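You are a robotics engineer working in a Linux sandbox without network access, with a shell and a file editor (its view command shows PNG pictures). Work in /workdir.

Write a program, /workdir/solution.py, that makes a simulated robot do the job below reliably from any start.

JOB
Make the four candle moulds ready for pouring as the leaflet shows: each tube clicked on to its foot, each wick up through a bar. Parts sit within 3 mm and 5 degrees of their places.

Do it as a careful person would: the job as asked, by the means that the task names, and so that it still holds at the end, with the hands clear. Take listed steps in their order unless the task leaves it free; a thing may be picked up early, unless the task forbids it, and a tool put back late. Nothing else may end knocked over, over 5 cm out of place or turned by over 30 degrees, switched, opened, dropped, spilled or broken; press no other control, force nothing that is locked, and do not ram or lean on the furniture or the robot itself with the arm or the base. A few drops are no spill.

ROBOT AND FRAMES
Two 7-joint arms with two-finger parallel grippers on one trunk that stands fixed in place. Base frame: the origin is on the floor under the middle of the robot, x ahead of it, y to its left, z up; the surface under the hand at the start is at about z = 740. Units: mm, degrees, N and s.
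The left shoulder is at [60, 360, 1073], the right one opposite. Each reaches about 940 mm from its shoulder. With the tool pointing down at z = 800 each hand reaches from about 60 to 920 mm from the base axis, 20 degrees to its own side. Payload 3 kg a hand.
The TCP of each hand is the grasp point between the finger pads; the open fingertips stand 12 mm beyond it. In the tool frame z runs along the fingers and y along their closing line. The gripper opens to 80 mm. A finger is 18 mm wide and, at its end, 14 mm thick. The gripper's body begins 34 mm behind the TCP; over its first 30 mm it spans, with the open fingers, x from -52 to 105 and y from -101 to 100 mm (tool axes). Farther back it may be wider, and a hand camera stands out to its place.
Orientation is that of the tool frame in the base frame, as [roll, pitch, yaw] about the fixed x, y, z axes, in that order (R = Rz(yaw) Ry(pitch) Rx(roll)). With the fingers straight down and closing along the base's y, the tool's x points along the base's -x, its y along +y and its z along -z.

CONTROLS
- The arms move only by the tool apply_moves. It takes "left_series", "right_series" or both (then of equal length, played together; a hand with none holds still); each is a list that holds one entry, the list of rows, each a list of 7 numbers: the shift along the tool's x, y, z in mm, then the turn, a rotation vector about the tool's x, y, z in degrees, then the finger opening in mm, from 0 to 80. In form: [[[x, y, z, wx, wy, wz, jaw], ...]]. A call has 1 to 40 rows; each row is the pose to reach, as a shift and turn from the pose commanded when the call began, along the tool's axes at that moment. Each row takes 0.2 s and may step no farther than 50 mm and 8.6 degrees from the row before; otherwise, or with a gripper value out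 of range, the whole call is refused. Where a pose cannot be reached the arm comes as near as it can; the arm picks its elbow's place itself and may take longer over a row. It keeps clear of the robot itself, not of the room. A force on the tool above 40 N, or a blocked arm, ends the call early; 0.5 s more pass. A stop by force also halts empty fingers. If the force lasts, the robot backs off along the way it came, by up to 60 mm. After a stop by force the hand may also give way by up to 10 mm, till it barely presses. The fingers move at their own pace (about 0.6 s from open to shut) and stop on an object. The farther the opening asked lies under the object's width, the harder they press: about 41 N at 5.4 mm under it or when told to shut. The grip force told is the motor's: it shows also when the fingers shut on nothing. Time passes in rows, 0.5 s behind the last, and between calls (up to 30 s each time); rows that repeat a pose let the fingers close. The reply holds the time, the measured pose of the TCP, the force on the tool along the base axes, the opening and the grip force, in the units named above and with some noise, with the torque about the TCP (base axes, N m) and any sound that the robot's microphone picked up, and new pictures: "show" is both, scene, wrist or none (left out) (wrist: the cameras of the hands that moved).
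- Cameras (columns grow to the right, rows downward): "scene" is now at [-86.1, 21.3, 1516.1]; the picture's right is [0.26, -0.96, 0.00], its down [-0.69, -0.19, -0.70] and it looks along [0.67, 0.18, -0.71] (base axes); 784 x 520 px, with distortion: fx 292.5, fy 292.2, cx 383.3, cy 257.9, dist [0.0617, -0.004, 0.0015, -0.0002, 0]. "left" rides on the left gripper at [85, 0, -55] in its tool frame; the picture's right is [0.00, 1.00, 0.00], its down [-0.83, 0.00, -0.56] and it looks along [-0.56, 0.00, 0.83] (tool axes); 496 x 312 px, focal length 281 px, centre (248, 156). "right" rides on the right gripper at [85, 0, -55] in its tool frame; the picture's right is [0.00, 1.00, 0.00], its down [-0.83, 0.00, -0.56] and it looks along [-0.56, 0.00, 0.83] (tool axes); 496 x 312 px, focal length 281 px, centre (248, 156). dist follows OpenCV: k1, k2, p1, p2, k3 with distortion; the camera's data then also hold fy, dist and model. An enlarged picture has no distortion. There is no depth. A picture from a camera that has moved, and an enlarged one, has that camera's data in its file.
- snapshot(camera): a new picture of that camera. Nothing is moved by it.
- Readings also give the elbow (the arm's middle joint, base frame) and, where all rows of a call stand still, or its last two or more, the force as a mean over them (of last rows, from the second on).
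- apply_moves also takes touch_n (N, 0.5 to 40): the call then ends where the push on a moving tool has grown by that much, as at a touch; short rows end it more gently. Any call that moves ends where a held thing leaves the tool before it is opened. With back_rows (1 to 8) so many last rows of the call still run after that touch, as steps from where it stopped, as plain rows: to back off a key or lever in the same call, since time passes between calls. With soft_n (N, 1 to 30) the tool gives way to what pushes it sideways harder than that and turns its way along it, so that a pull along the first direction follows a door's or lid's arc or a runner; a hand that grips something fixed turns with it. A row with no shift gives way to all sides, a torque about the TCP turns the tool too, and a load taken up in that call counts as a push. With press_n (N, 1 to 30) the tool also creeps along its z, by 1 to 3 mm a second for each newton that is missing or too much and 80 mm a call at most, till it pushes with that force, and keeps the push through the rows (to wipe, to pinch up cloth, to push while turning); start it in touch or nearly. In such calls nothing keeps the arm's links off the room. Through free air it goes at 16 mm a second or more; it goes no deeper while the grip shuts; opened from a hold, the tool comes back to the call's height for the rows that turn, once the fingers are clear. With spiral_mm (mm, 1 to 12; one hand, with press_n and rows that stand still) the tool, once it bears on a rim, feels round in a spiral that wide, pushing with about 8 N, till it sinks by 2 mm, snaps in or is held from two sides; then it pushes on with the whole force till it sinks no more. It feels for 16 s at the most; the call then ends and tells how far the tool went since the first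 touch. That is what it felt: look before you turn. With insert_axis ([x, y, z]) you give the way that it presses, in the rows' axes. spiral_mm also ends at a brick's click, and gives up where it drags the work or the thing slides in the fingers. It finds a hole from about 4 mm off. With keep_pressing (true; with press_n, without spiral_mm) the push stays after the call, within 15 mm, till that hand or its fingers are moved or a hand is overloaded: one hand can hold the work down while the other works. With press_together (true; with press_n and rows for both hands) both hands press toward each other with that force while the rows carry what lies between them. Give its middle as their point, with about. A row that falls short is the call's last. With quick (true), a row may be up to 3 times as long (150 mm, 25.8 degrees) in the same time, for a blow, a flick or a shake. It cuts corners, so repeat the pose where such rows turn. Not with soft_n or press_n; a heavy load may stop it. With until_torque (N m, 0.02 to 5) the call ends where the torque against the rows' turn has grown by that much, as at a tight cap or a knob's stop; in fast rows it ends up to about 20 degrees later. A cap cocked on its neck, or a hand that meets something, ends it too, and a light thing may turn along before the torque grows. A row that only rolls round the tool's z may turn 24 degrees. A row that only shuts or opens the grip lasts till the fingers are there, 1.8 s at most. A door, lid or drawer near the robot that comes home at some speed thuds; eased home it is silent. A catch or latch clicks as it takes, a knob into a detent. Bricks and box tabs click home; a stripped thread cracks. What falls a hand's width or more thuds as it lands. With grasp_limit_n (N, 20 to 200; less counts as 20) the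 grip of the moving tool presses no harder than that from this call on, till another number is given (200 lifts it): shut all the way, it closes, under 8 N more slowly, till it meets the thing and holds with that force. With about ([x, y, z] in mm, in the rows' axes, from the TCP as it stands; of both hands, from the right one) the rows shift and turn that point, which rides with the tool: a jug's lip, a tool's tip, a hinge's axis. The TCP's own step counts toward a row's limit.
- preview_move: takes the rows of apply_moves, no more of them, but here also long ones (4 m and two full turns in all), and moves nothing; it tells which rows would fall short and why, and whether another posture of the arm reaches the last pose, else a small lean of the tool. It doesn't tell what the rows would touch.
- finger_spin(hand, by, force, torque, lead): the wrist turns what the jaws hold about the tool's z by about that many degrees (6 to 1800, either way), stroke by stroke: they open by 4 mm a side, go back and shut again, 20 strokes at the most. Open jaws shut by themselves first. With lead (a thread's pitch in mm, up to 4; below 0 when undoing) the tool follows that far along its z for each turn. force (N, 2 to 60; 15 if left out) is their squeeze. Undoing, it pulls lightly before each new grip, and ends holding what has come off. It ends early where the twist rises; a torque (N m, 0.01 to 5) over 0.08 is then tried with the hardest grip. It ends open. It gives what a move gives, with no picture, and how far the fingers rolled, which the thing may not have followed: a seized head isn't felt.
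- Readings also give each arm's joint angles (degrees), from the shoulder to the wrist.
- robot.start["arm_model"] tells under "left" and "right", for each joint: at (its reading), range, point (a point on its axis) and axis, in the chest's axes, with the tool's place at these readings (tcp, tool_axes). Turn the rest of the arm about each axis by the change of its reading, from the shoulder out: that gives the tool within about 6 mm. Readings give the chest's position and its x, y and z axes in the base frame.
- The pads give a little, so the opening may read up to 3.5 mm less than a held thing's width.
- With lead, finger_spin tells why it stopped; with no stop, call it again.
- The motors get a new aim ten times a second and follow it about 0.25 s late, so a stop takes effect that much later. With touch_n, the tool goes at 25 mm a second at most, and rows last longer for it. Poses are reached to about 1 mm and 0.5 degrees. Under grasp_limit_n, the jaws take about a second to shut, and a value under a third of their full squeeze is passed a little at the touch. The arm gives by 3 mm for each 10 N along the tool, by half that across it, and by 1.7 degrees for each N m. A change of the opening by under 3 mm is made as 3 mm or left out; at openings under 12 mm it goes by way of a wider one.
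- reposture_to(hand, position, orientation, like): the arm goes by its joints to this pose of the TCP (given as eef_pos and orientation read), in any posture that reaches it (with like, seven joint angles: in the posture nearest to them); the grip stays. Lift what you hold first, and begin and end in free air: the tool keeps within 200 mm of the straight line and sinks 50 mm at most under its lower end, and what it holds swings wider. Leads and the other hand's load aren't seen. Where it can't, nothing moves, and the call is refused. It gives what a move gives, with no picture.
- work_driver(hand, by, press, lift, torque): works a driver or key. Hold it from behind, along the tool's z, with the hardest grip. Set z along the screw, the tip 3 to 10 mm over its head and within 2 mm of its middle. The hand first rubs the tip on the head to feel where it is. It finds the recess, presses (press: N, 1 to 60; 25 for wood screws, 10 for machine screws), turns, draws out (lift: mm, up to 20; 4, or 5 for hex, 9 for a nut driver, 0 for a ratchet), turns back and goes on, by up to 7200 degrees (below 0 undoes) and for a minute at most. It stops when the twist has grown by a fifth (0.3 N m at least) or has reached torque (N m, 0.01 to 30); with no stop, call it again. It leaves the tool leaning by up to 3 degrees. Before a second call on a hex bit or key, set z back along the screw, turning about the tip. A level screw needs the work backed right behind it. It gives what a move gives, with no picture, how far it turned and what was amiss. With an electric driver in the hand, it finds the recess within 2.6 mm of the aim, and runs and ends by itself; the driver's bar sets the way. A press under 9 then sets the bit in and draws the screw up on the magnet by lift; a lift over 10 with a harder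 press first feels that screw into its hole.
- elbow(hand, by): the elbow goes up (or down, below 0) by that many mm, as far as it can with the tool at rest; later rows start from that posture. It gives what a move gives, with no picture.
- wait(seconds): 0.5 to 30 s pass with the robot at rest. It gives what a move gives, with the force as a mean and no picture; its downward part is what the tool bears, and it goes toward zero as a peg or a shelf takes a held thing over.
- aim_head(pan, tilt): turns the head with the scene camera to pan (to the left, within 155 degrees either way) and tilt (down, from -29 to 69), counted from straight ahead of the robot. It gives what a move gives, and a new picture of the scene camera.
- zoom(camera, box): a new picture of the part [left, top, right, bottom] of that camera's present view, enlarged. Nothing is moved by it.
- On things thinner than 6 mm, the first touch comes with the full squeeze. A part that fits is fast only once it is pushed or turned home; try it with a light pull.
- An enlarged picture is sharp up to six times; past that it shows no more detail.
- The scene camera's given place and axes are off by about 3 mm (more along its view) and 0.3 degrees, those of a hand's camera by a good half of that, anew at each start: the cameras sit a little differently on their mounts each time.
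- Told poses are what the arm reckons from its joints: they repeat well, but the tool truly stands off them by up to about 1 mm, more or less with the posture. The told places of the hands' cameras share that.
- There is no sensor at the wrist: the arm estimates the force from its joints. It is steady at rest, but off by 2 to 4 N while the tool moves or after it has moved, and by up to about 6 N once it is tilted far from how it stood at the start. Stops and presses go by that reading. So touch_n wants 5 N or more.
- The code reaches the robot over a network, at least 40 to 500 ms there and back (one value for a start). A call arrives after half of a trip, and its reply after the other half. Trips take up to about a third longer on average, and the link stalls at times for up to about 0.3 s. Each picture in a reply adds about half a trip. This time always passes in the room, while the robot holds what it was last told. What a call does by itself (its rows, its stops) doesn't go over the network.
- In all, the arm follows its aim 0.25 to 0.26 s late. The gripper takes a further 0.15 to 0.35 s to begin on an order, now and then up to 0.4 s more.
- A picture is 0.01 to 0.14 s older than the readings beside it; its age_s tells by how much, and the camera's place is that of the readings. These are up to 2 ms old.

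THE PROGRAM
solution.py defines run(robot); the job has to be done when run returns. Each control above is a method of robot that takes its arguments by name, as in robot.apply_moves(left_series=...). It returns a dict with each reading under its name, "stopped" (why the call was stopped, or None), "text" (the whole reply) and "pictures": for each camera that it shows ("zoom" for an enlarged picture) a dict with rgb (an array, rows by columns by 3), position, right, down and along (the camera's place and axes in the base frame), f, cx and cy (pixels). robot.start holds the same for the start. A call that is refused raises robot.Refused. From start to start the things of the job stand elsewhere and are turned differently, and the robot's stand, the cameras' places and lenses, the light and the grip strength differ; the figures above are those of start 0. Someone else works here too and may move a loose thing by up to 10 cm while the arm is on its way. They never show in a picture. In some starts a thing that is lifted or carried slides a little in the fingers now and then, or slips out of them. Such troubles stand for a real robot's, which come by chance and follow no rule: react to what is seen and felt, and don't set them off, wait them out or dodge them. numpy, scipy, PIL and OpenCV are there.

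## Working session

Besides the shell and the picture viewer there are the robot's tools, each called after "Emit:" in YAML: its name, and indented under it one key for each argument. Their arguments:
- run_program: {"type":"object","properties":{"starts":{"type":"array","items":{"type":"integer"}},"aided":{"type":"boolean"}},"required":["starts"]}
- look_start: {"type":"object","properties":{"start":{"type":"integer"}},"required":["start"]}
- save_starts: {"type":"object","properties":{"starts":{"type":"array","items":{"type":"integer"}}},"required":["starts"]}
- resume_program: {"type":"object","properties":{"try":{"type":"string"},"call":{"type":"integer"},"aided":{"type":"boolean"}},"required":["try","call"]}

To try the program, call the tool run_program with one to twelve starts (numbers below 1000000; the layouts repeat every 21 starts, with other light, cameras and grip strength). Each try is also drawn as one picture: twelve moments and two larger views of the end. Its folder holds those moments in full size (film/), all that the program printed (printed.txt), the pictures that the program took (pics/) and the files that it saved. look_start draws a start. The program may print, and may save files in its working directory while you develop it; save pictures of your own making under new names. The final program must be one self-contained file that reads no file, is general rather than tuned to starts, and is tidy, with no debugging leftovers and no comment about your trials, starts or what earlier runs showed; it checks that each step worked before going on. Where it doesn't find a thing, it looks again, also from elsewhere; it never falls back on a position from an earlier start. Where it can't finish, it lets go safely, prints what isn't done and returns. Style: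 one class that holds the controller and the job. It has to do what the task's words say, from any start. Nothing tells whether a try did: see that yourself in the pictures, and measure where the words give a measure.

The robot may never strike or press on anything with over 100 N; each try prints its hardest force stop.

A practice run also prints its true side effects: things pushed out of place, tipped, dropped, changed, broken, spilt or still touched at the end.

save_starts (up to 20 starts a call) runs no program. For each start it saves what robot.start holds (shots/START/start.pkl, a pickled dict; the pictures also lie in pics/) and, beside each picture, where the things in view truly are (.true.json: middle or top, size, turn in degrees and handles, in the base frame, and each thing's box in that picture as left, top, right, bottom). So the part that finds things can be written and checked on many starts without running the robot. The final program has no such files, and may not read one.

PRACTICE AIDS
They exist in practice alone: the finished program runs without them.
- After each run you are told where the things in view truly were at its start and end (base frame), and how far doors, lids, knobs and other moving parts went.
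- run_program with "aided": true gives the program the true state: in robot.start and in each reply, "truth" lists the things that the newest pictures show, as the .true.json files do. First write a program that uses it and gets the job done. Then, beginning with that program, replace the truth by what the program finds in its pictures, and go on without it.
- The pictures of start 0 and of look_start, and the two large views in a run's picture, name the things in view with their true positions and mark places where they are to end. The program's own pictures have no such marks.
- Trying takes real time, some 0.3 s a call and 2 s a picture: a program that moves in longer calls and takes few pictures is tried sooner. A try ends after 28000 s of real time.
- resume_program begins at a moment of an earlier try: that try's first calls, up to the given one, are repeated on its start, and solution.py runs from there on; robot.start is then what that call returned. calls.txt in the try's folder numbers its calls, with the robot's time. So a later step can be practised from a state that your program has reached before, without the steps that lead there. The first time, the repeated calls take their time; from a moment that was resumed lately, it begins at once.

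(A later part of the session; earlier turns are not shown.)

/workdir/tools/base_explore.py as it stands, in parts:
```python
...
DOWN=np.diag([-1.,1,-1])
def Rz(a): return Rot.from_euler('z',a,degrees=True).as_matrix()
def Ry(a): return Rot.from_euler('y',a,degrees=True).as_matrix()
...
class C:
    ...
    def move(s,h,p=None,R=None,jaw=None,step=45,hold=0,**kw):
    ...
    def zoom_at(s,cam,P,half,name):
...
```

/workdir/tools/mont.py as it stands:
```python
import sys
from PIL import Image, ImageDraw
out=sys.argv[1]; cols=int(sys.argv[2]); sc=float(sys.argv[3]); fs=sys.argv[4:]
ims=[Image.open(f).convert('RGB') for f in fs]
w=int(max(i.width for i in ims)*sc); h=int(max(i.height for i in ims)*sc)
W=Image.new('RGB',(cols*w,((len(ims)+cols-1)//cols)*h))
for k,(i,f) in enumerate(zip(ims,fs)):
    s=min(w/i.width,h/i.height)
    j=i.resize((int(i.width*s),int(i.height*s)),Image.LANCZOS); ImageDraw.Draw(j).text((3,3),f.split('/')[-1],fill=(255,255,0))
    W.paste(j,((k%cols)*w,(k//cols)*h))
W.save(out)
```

View /workdir/pics/m.png

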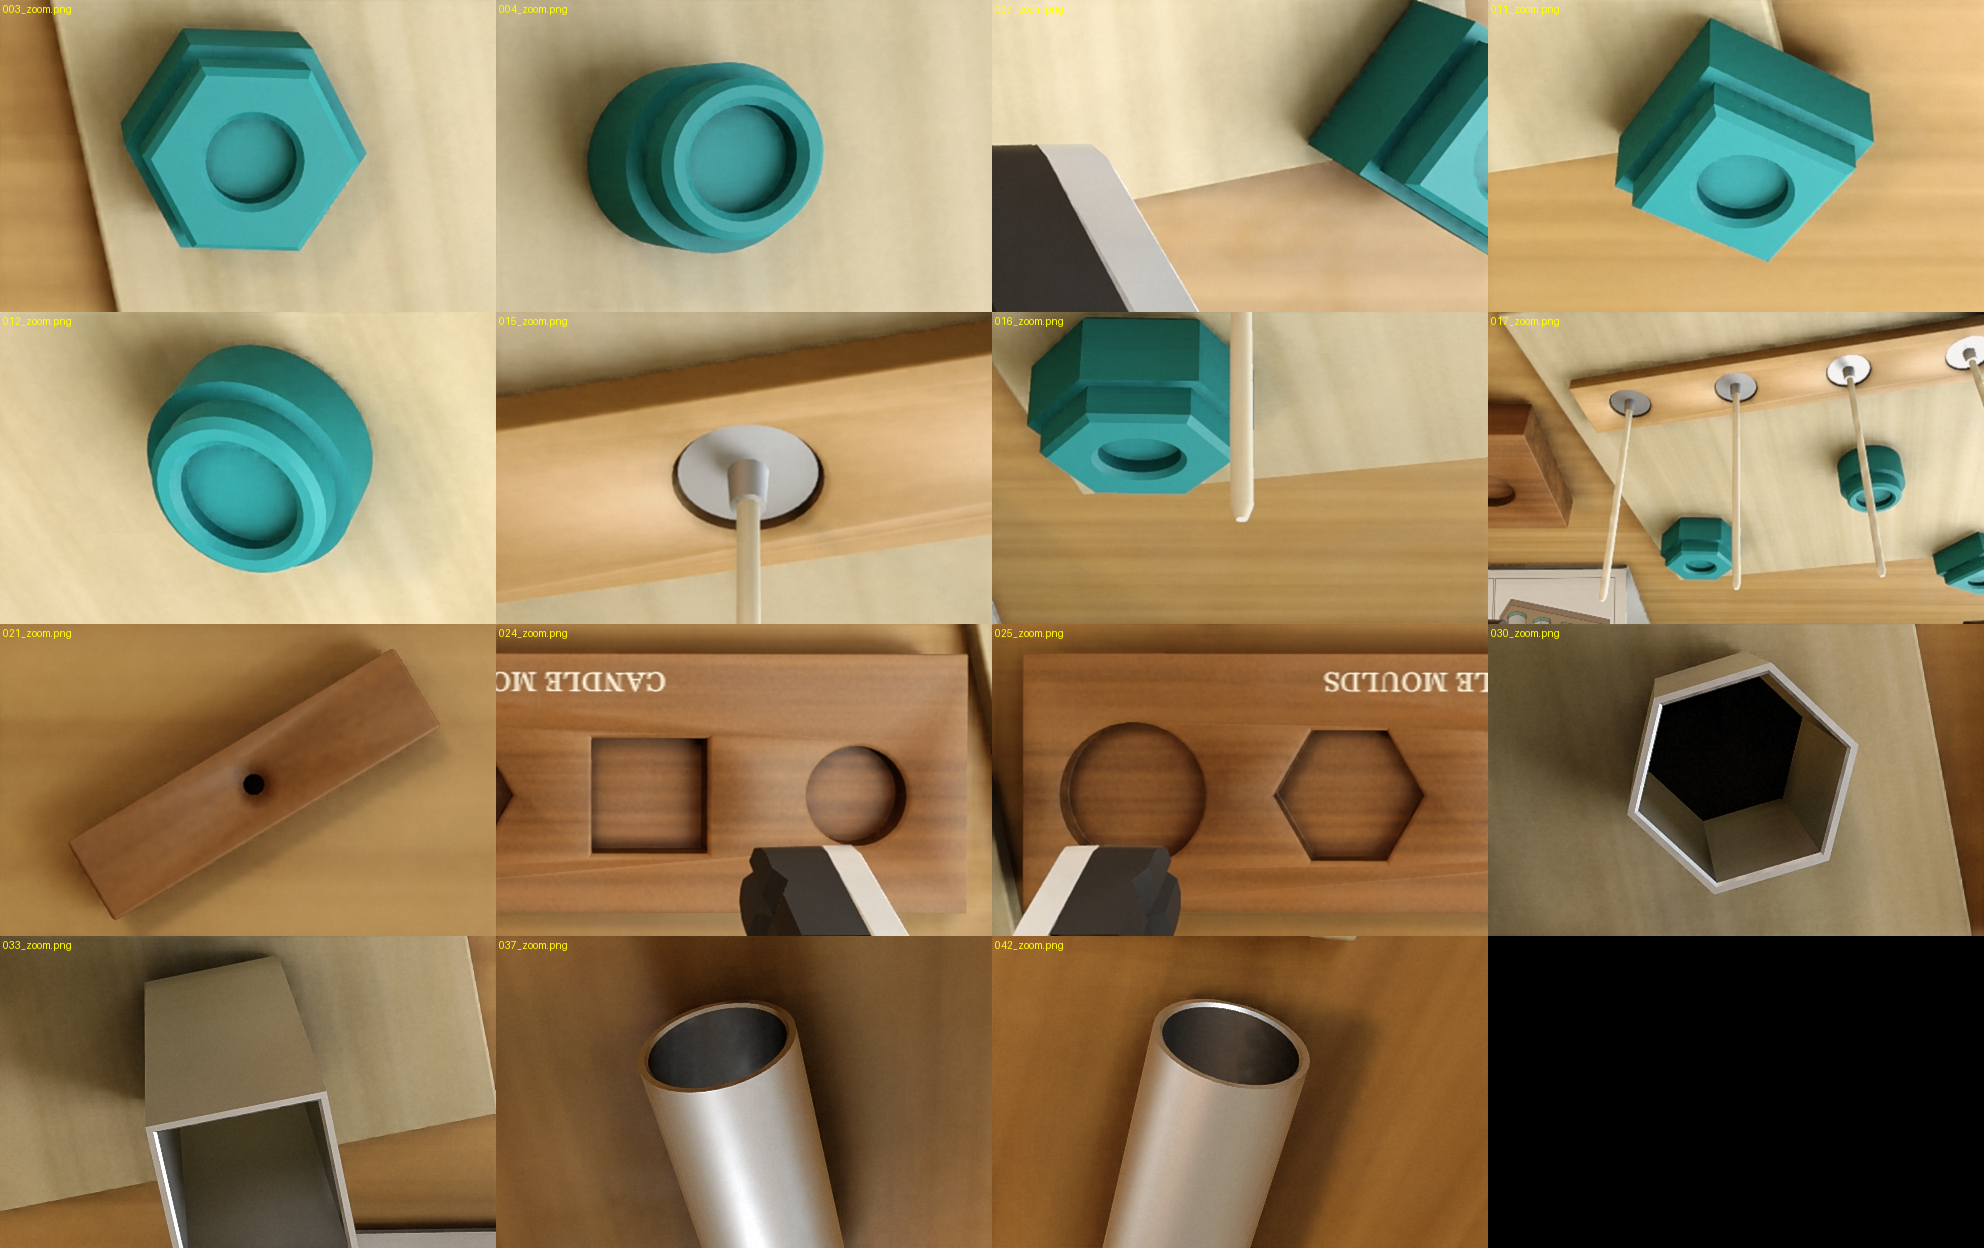

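```bash
cd /workdir; cat tools/base_explore.py > solution.py; cat >> solution.py <<'E'
def run(robot):
    import time,os
    print(os.getcwd(),os.cpu_count())
    t0=time.time()
    c=C(robot)
    # right camera looks horizontally along +y
    R=Rz(90)@Ry(-55.8)@DOWN
    c.move('left',[480,250,1000],DOWN)
    c.move('right',[480,-200,1050],R)
    for jaw in (80,0):
        c.move('left',jaw=jaw,hold=3)
        c.zoom_at('right',[460,250,1060],90,'side')
    c.zoom_at('right',[480,250,1020],40,'side')
    c.move('left',[480,250,1000],Rz(-90)@DOWN)
    for jaw in (0,40,80):
        c.move('left',jaw=jaw,hold=3)
        c.zoom_at('right',[480,250,1060],90,'front')
        c.zoom_at('right',[480,250,1020],50,'front')
        robot.snapshot(camera='left')
    c.move('left',[480,250,1000],Rz(90)@DOWN if 0 else DOWN)
    c.move('left',[480,250,1000],Rz(90)@DOWN)
    c.zoom_at('right',[480,250,1060],90,'back')
    c.move('left',[250,780,1050],Rz(60)@DOWN)
    c.move('right',[380,-600,1050],Rz(-40)@DOWN)
    robot.snapshot(camera='scene')
    robot.aim_head(pan=70,tilt=30)
    robot.aim_head(pan=-70,tilt=30)
    r=robot.aim_head(pan=10,tilt=45)
    print(r['text'],r.keys())
    r=robot.preview_move(left_series=[[[-900,0,0,0,0,0,80]]]); print(r)
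    r=robot.preview_move(left_series=[[[-100,0,0,0,0,0,80],[-100,0,0,0,0,-170,80]]]); print({k:v for k,v in r.items() if k!='truth'})
    r=robot.preview_move(left_series=[[[-100,0,0,0,0,0,80]]]); print(r)
    print(time.time()-t0)
E
```

```text
(no output)
```

Emit:
run_program:
  starts: [1]

```text
start 1: the program ran to its end; ended at 39 s after 38 calls; force stops 0; side effects: none; picture: runs/005_start1/film.png
truly, at the start (base frame, mm): mould base middle [715.0, 180.0, 752.0], turned -90.0 degrees; slim mould foot middle [712.0, 538.0, 761.0], turned -55.0 degrees; tabbed wick middle [617.0, 567.0, 806.0], turned -78.0 degrees; wick bar middle [621.0, 109.0, 745.0], turned 120.0 degrees; square mould foot middle [826.0, 640.0, 761.0], turned 148.0 degrees; tabbed wick middle [629.0, 512.0, 806.0], turned -78.0 degrees; wick bar middle [713.0, -275.0, 751.0], turned -142.0 degrees; hexagon mould foot middle [801.0, 432.0, 761.0], turned -152.0 degrees; tabbed wick middle [640.0, 457.0, 806.0], turned -78.0 degrees; wick bar middle [540.0, 126.0, 745.0], turned -59.0 degrees; wide mould foot middle [537.0, 596.0, 759.0], turned 89.0 degrees; tabbed wick middle [652.0, 402.0, 806.0], turned -78.0 degrees; wick bar middle [526.0, -168.0, 745.0], turned -24.0 degrees; slim mould tube middle [870.0, -307.0, 758.0], turned -173.0 degrees; square mould tube middle [803.0, -75.0, 789.0], turned -78.0 degrees; hexagon mould tube middle [698.0, -81.0, 784.0], turned 107.0 degrees
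truly, at the end (base frame, mm): mould base middle [715.0, 180.0, 752.0], turned -90.0 degrees; slim mould foot middle [712.0, 538.0, 761.0], turned -55.0 degrees; tabbed wick middle [617.0, 567.0, 806.0], turned -78.0 degrees; wick bar middle [621.0, 109.0, 745.0], turned 120.0 degrees; square mould foot middle [826.0, 640.0, 761.0], turned 148.0 degrees; tabbed wick middle [629.0, 512.0, 806.0], turned -78.0 degrees; wick bar middle [713.0, -275.0, 751.0], turned -142.0 degrees; hexagon mould foot middle [801.0, 432.0, 761.0], turned -152.0 degrees; tabbed wick middle [640.0, 457.0, 806.0], turned -78.0 degrees; wick bar middle [540.0, 126.0, 745.0], turned -59.0 degrees; wide mould foot middle [537.0, 596.0, 759.0], turned 89.0 degrees; tabbed wick middle [652.0, 402.0, 806.0], turned -78.0 degrees; wick bar middle [526.0, -168.0, 745.0], turned -24.0 degrees; slim mould tube middle [870.0, -307.0, 758.0], turned -173.0 degrees; square mould tube middle [803.0, -75.0, 789.0], turned -78.0 degrees; hexagon mould tube middle [698.0, -81.0, 784.0], turned 107.0 degrees
[0.0036, 1.    , 0.0014]), 'f': 1676.6, 'cx': 245.0, 'cy': 135.1, 'age_s': 0.039}  
move left [ 480.  250. 1000.] -> [480.  250.4 999.7] [180.0, 0.0, 180.0] F [1.3, -1.7, -0.4] gap 80.0 None t 21.4
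move left [ 480.  250. 1000.] -> [ 480.3  250.5 1000.2] [-179.9, -0.3, -90.0] F [1.7, -0.8, -1.1] gap 80.0 None t 24.4
zoom back [175, 134, 322, 227] (312, 496, 3) {'position': array([ 479.8, -293.2, 1011.6]), 'right': array([-1.    ,  0.0037,  0.0041]), 'down': array([ 0.0041, -0.0015,  1.    ]), 'along': array([0.0037, 1.    , 0.0015]), 'f': 941.3, 'cx': 246.3, 'cy': 73.8, 'age_s': 0.045}  
move left [ 250.  780. 1050.] -> [ 251.1  780.  1052.6] [-179.9, -0.1, -120.1] F [2.5, -0.3, -0.1] gap 80.0 None t 28.0
move right [ 380. -600. 1050.] -> [ 380.7 -600.7 1050.2] [179.7, 0.2, 139.8] F [0.8, 1.4, -1.0] gap 80.0 None t 32.0
t: 38.8
left_eef_pos: [251.2, 779.9, 1052.6]
left_orientation: [179.8, 0.3, -120.1]
left_force: [2.6, -1.7, -1.5]
left_ft_torque: [0.22, 0.27, -0.03]
left_finger_gap: 80.0
left_gripper_force: 0.0
left_joint angles: [-26.8, -17.2, -37.0, 136.5, -12.4, 57.7, 4.0]
left_elbow: [11.0, 391.1, 1393.8]
right_eef_pos: [380.9, -600.3, 1050.1]
right_orientation: [179.7, 0.3, 140.0]
right_force: [0.7, 1.3, -0.7]
right_ft_torque: [0.04, 0.15, -0.22]
right_finger_gap: 80.0
right_gripper_force: 0.0
right_joint angles: [-40.5, -24.5, 3.4, 147.2, 2.0, 57.0, 1.5]
right_elbow: [20.0, -320.1, 1394.9]
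chest position: [-0.1, -0.0, 1072.9]
chest axes: [[1.0, 0.0, 0.0], [0.0, 1.0, 0.0], [0.0, 0.0, 1.0]]
head pan, tilt: [9.9, 44.9] dict_keys(['stopped', 'text', 't', 'left_eef_pos', 'left_orientation', 'left_force', 'left_ft_torque', 'left_finger_gap', 'left_gripper_force', 'left_joint angles', 'left_elbow', 'right_eef_pos', 'right_orientation', 'right_force', 'right_ft_torque', 'right_finger_gap', 'right_gripper_force', 'right_joint angles', 'right_elbow', 'chest position', 'chest axes', 'head pan, tilt', 'pictures'])
{'stopped': None, 'text': 'left hand would fall short: row 1 (row 1: the arm is stretched; short by 578.0 mm and 0.0 degrees; no clear posture reaches the last pose from here)', 'left hand would fall short': 'row 1 (row 1: the arm is stretched; short by 578.0 mm and 0.0 degrees; no clear posture reaches the last pose from here)', 'pictures': {}}
{'stopped': None, 'text': 'every row is in reach', 'every row is in reach': '', 'pictures': {}}
{'stopped': None, 'text': 'every row is in reach', 'every row is in reach': '', 'pictures': {}}
27.16665816307068
```

```bash
cd /workdir; head -1 runs/005_start1/printed.txt; grep ^move runs/005_start1/printed.txt; ls runs/005_start1/pics/*.png | xargs -n1 basename | tr '\n' ' '; cd runs/005_start1/pics; python3 /workdir/tools/mont.py /workdir/pics/m.png 4 1 *_zoom.png 0[1-9]*_left.png;  python3 /workdir/tools/mont.py /workdir/pics/m2.png 2 1 0[1-9]*_scene.png
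```

```text
/workdir/runs/005_start1 2
move left [ 480.  250. 1000.] -> [ 479.4  250.  1000. ] [-180.0, 0.1, 180.0] F [2.7, -0.3, 0.3] gap 80.0 None t 1.0
move right [ 480. -200. 1050.] -> [ 479.7 -200.  1050.6] [-180.0, 56.0, -90.0] F [3.5, -1.7, 0.8] gap 80.0 None t 4.2
move left [ 479.6  250.  1000.1] -> [ 479.7  250.  1000.2] [-180.0, 0.0, 180.0] F [1.1, -0.5, -1.4] gap 80.0 None t 5.6
move left [ 479.7  250.  1000.2] -> [ 479.7  250.  1000.2] [-180.0, 0.0, 180.0] F [1.1, -0.6, -1.4] gap 0.0 None t 8.1
move left [ 480.  250. 1000.] -> [ 479.9  249.6 1000.2] [180.0, -0.1, 89.9] F [1.3, -0.4, -0.1] gap 0.0 None t 11.6
move left [ 479.9  249.6 1000.2] -> [480.  249.5 999.9] [-180.0, -0.1, 90.1] F [1.3, -0.3, -0.1] gap 0.0 None t 13.0
move left [480.  249.5 999.9] -> [480.  249.5 999.9] [-180.0, -0.1, 90.1] F [1.2, -0.4, -0.1] gap 40.0 None t 15.4
move left [480.  249.5 999.9] -> [480.  249.5 999.9] [-180.0, -0.1, 90.1] F [1.3, -0.3, -0.2] gap 80.0 None t 17.8
move left [ 480.  250. 1000.] -> [480.  250.4 999.7] [180.0, 0.0, 180.0] F [1.3, -1.7, -0.4] gap 80.0 None t 21.4
move left [ 480.  250. 1000.] -> [ 480.3  250.5 1000.2] [-179.9, -0.3, -90.0] F [1.7, -0.8, -1.1] gap 80.0 None t 24.4
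move left [ 250.  780. 1050.] -> [ 251.1  780.  1052.6] [-179.9, -0.1, -120.1] F [2.5, -0.3, -0.1] gap 80.0 None t 28.0
move right [ 380. -600. 1050.] -> [ 380.7 -600.7 1050.2] [179.7, 0.2, 139.8] F [0.8, 1.4, -1.0] gap 80.0 None t 32.0
000_left.png 000_right.png 000_scene.png 005_right.png 006_zoom.png 008_right.png 009_zoom.png 010_zoom.png 014_right.png 015_zoom.png 016_zoom.png 017_left.png 019_right.png 020_zoom.png 021_zoom.png 022_left.png 025_right.png 026_zoom.png 027_zoom.png 028_left.png 032_right.png 033_zoom.png 037_scene.png 038_scene.png 039_scene.png 040_scene.png 
```

View /workdir/pics/m.png

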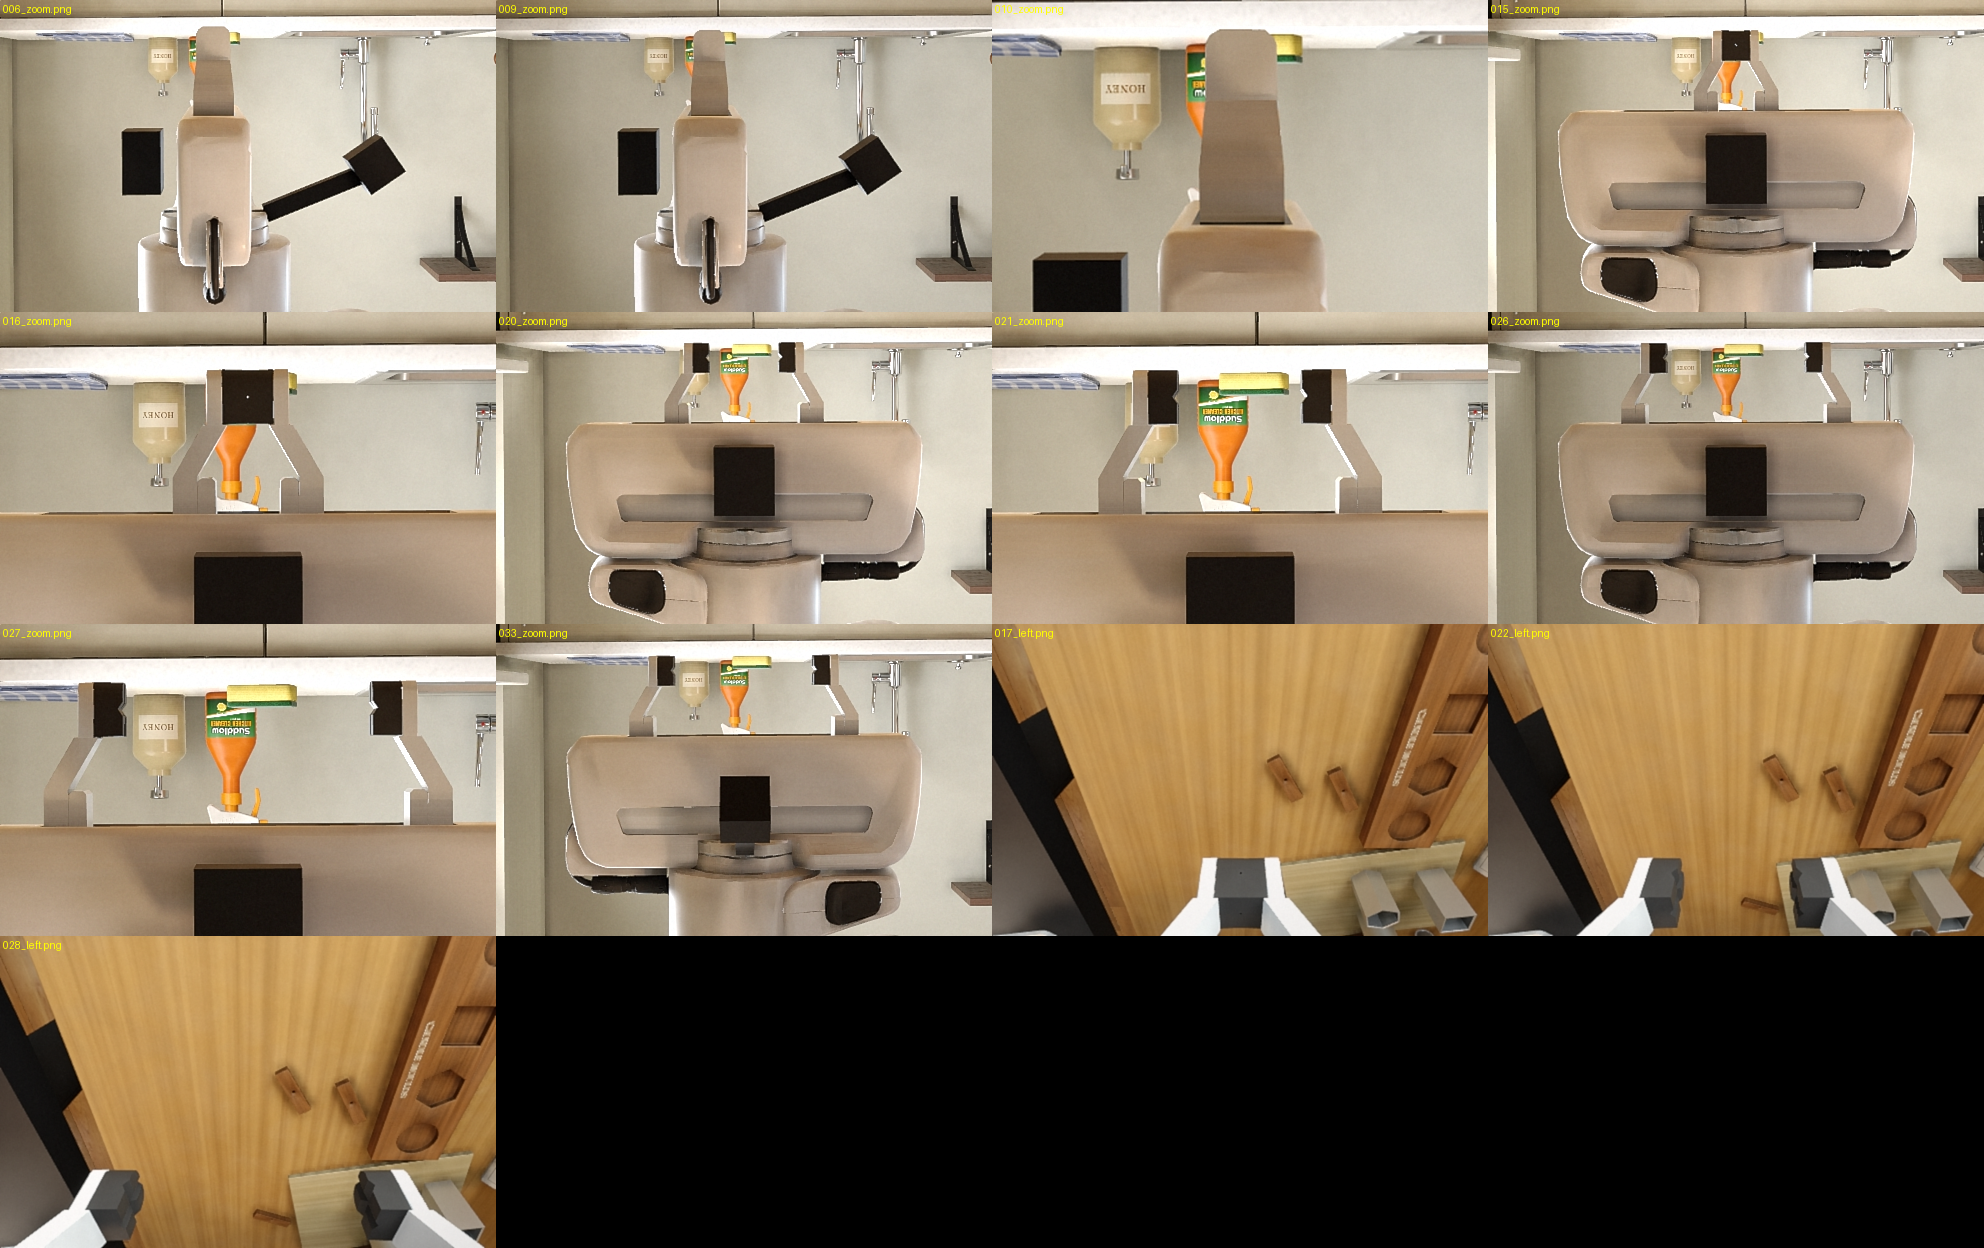

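View /workdir/pics/m2.png

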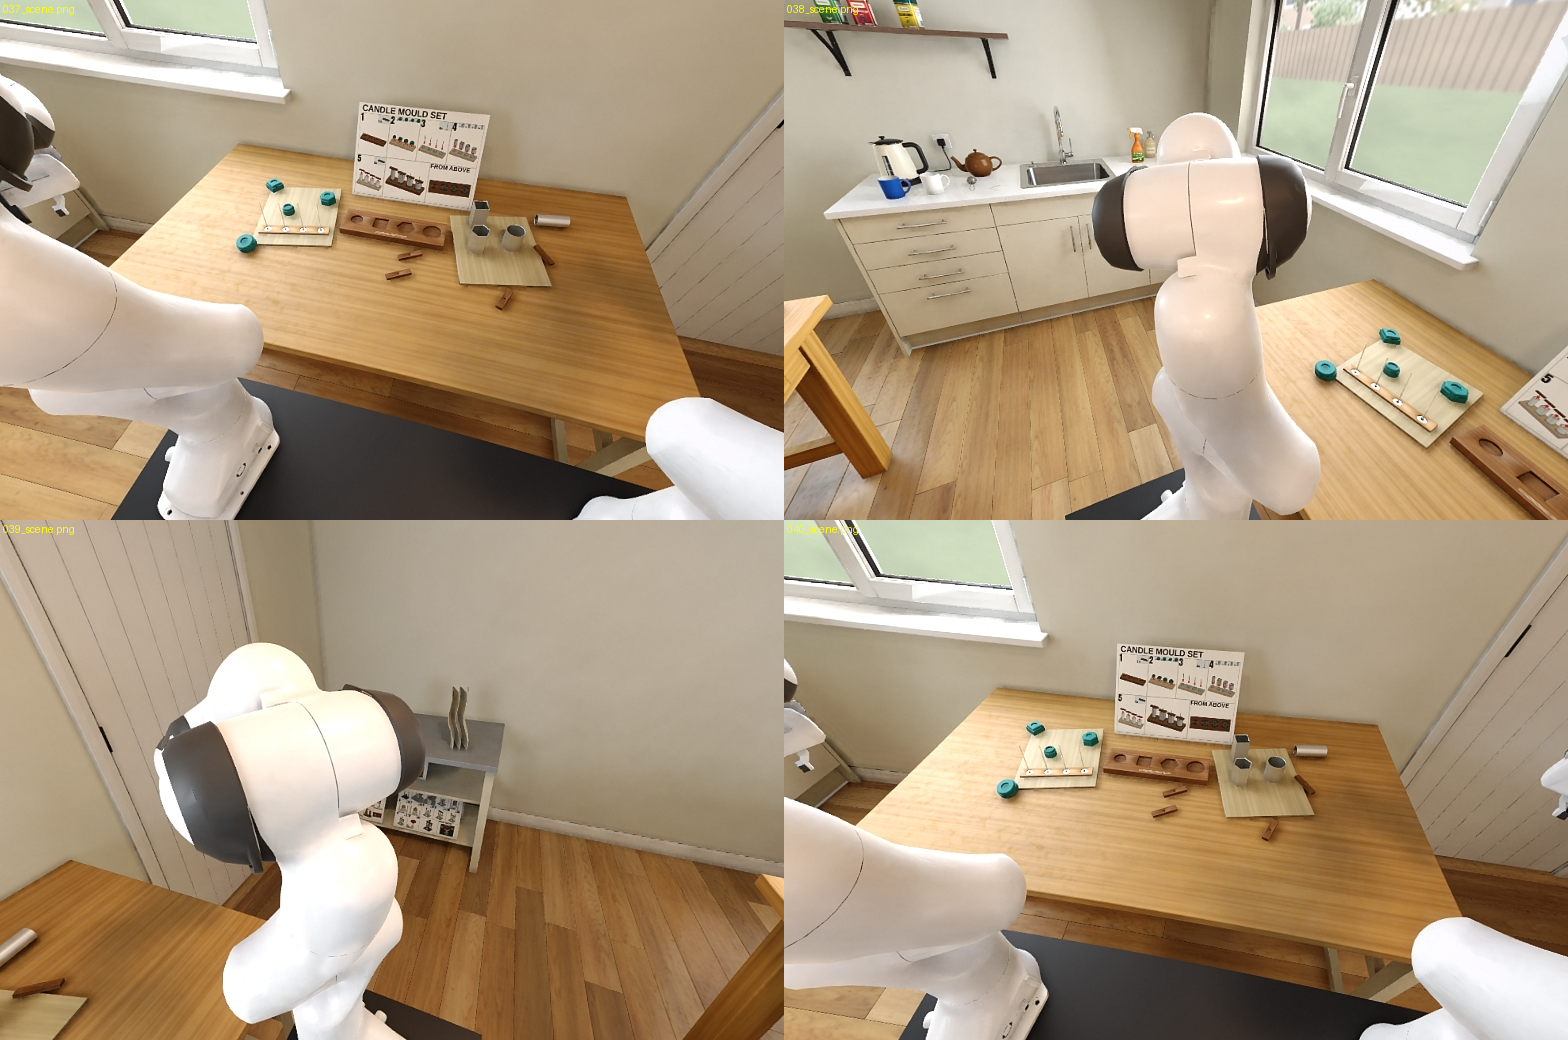

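```bash
cd /workdir; cat tools/base_explore.py > solution.py; cat >> solution.py <<'E'
def run(robot):
    import sys
    sys.stdout=open('log.txt','w')
    c=C(robot)
    c.move('left',[250,780,1050],Rz(60)@DOWN)
    c.move('right',[380,-600,1050],Rz(-40)@DOWN)
    r=robot.aim_head(pan=8,tilt=45)
    pic=r['pictures']['scene']
    P=np.array([[x,y,z] for x in (310,1050) for y in (-560,900) for z in (740,860)])
    d=P-pic['position']; z=d@pic['along']
    u=pic['cx']+pic['f']*(d@pic['right'])/z; v=pic['cy']+pic['f']*(d@pic['down'])/z
    u0,u1,v0,v1=max(u.min(),0),min(u.max(),784),v.min()-30,v.max()
    w=(u1-u0+20)/3; h=w*520/784
    out={'scene':pic,'tiles':[]}
    for j in np.linspace(v0,v1-h,int(np.ceil((v1-v0-10)/(h-10)))):
        for i in np.linspace(u0,u1-w,3):
            out['tiles'].append(robot.zoom(camera='scene',box=[int(i),int(j),int(i+w),int(j+h)])['pictures']['zoom'])
    for hnd in ('left','right'):
        out[hnd]=[]
        for jaw,box in ((80,[30,220,176,312]),(80,[320,220,466,312]),(0,[175,220,321,312])):
            r=c.move(hnd,jaw=jaw,hold=2)
            out[hnd].append((jaw,{k:v for k,v in r.items() if k.startswith(hnd)},robot.zoom(camera=hnd,box=box)['pictures']['zoom']))
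    pickle.dump(out,open('survey.pkl','wb'))
    sys.stdout.flush()
E
```

```text
(no output)
```

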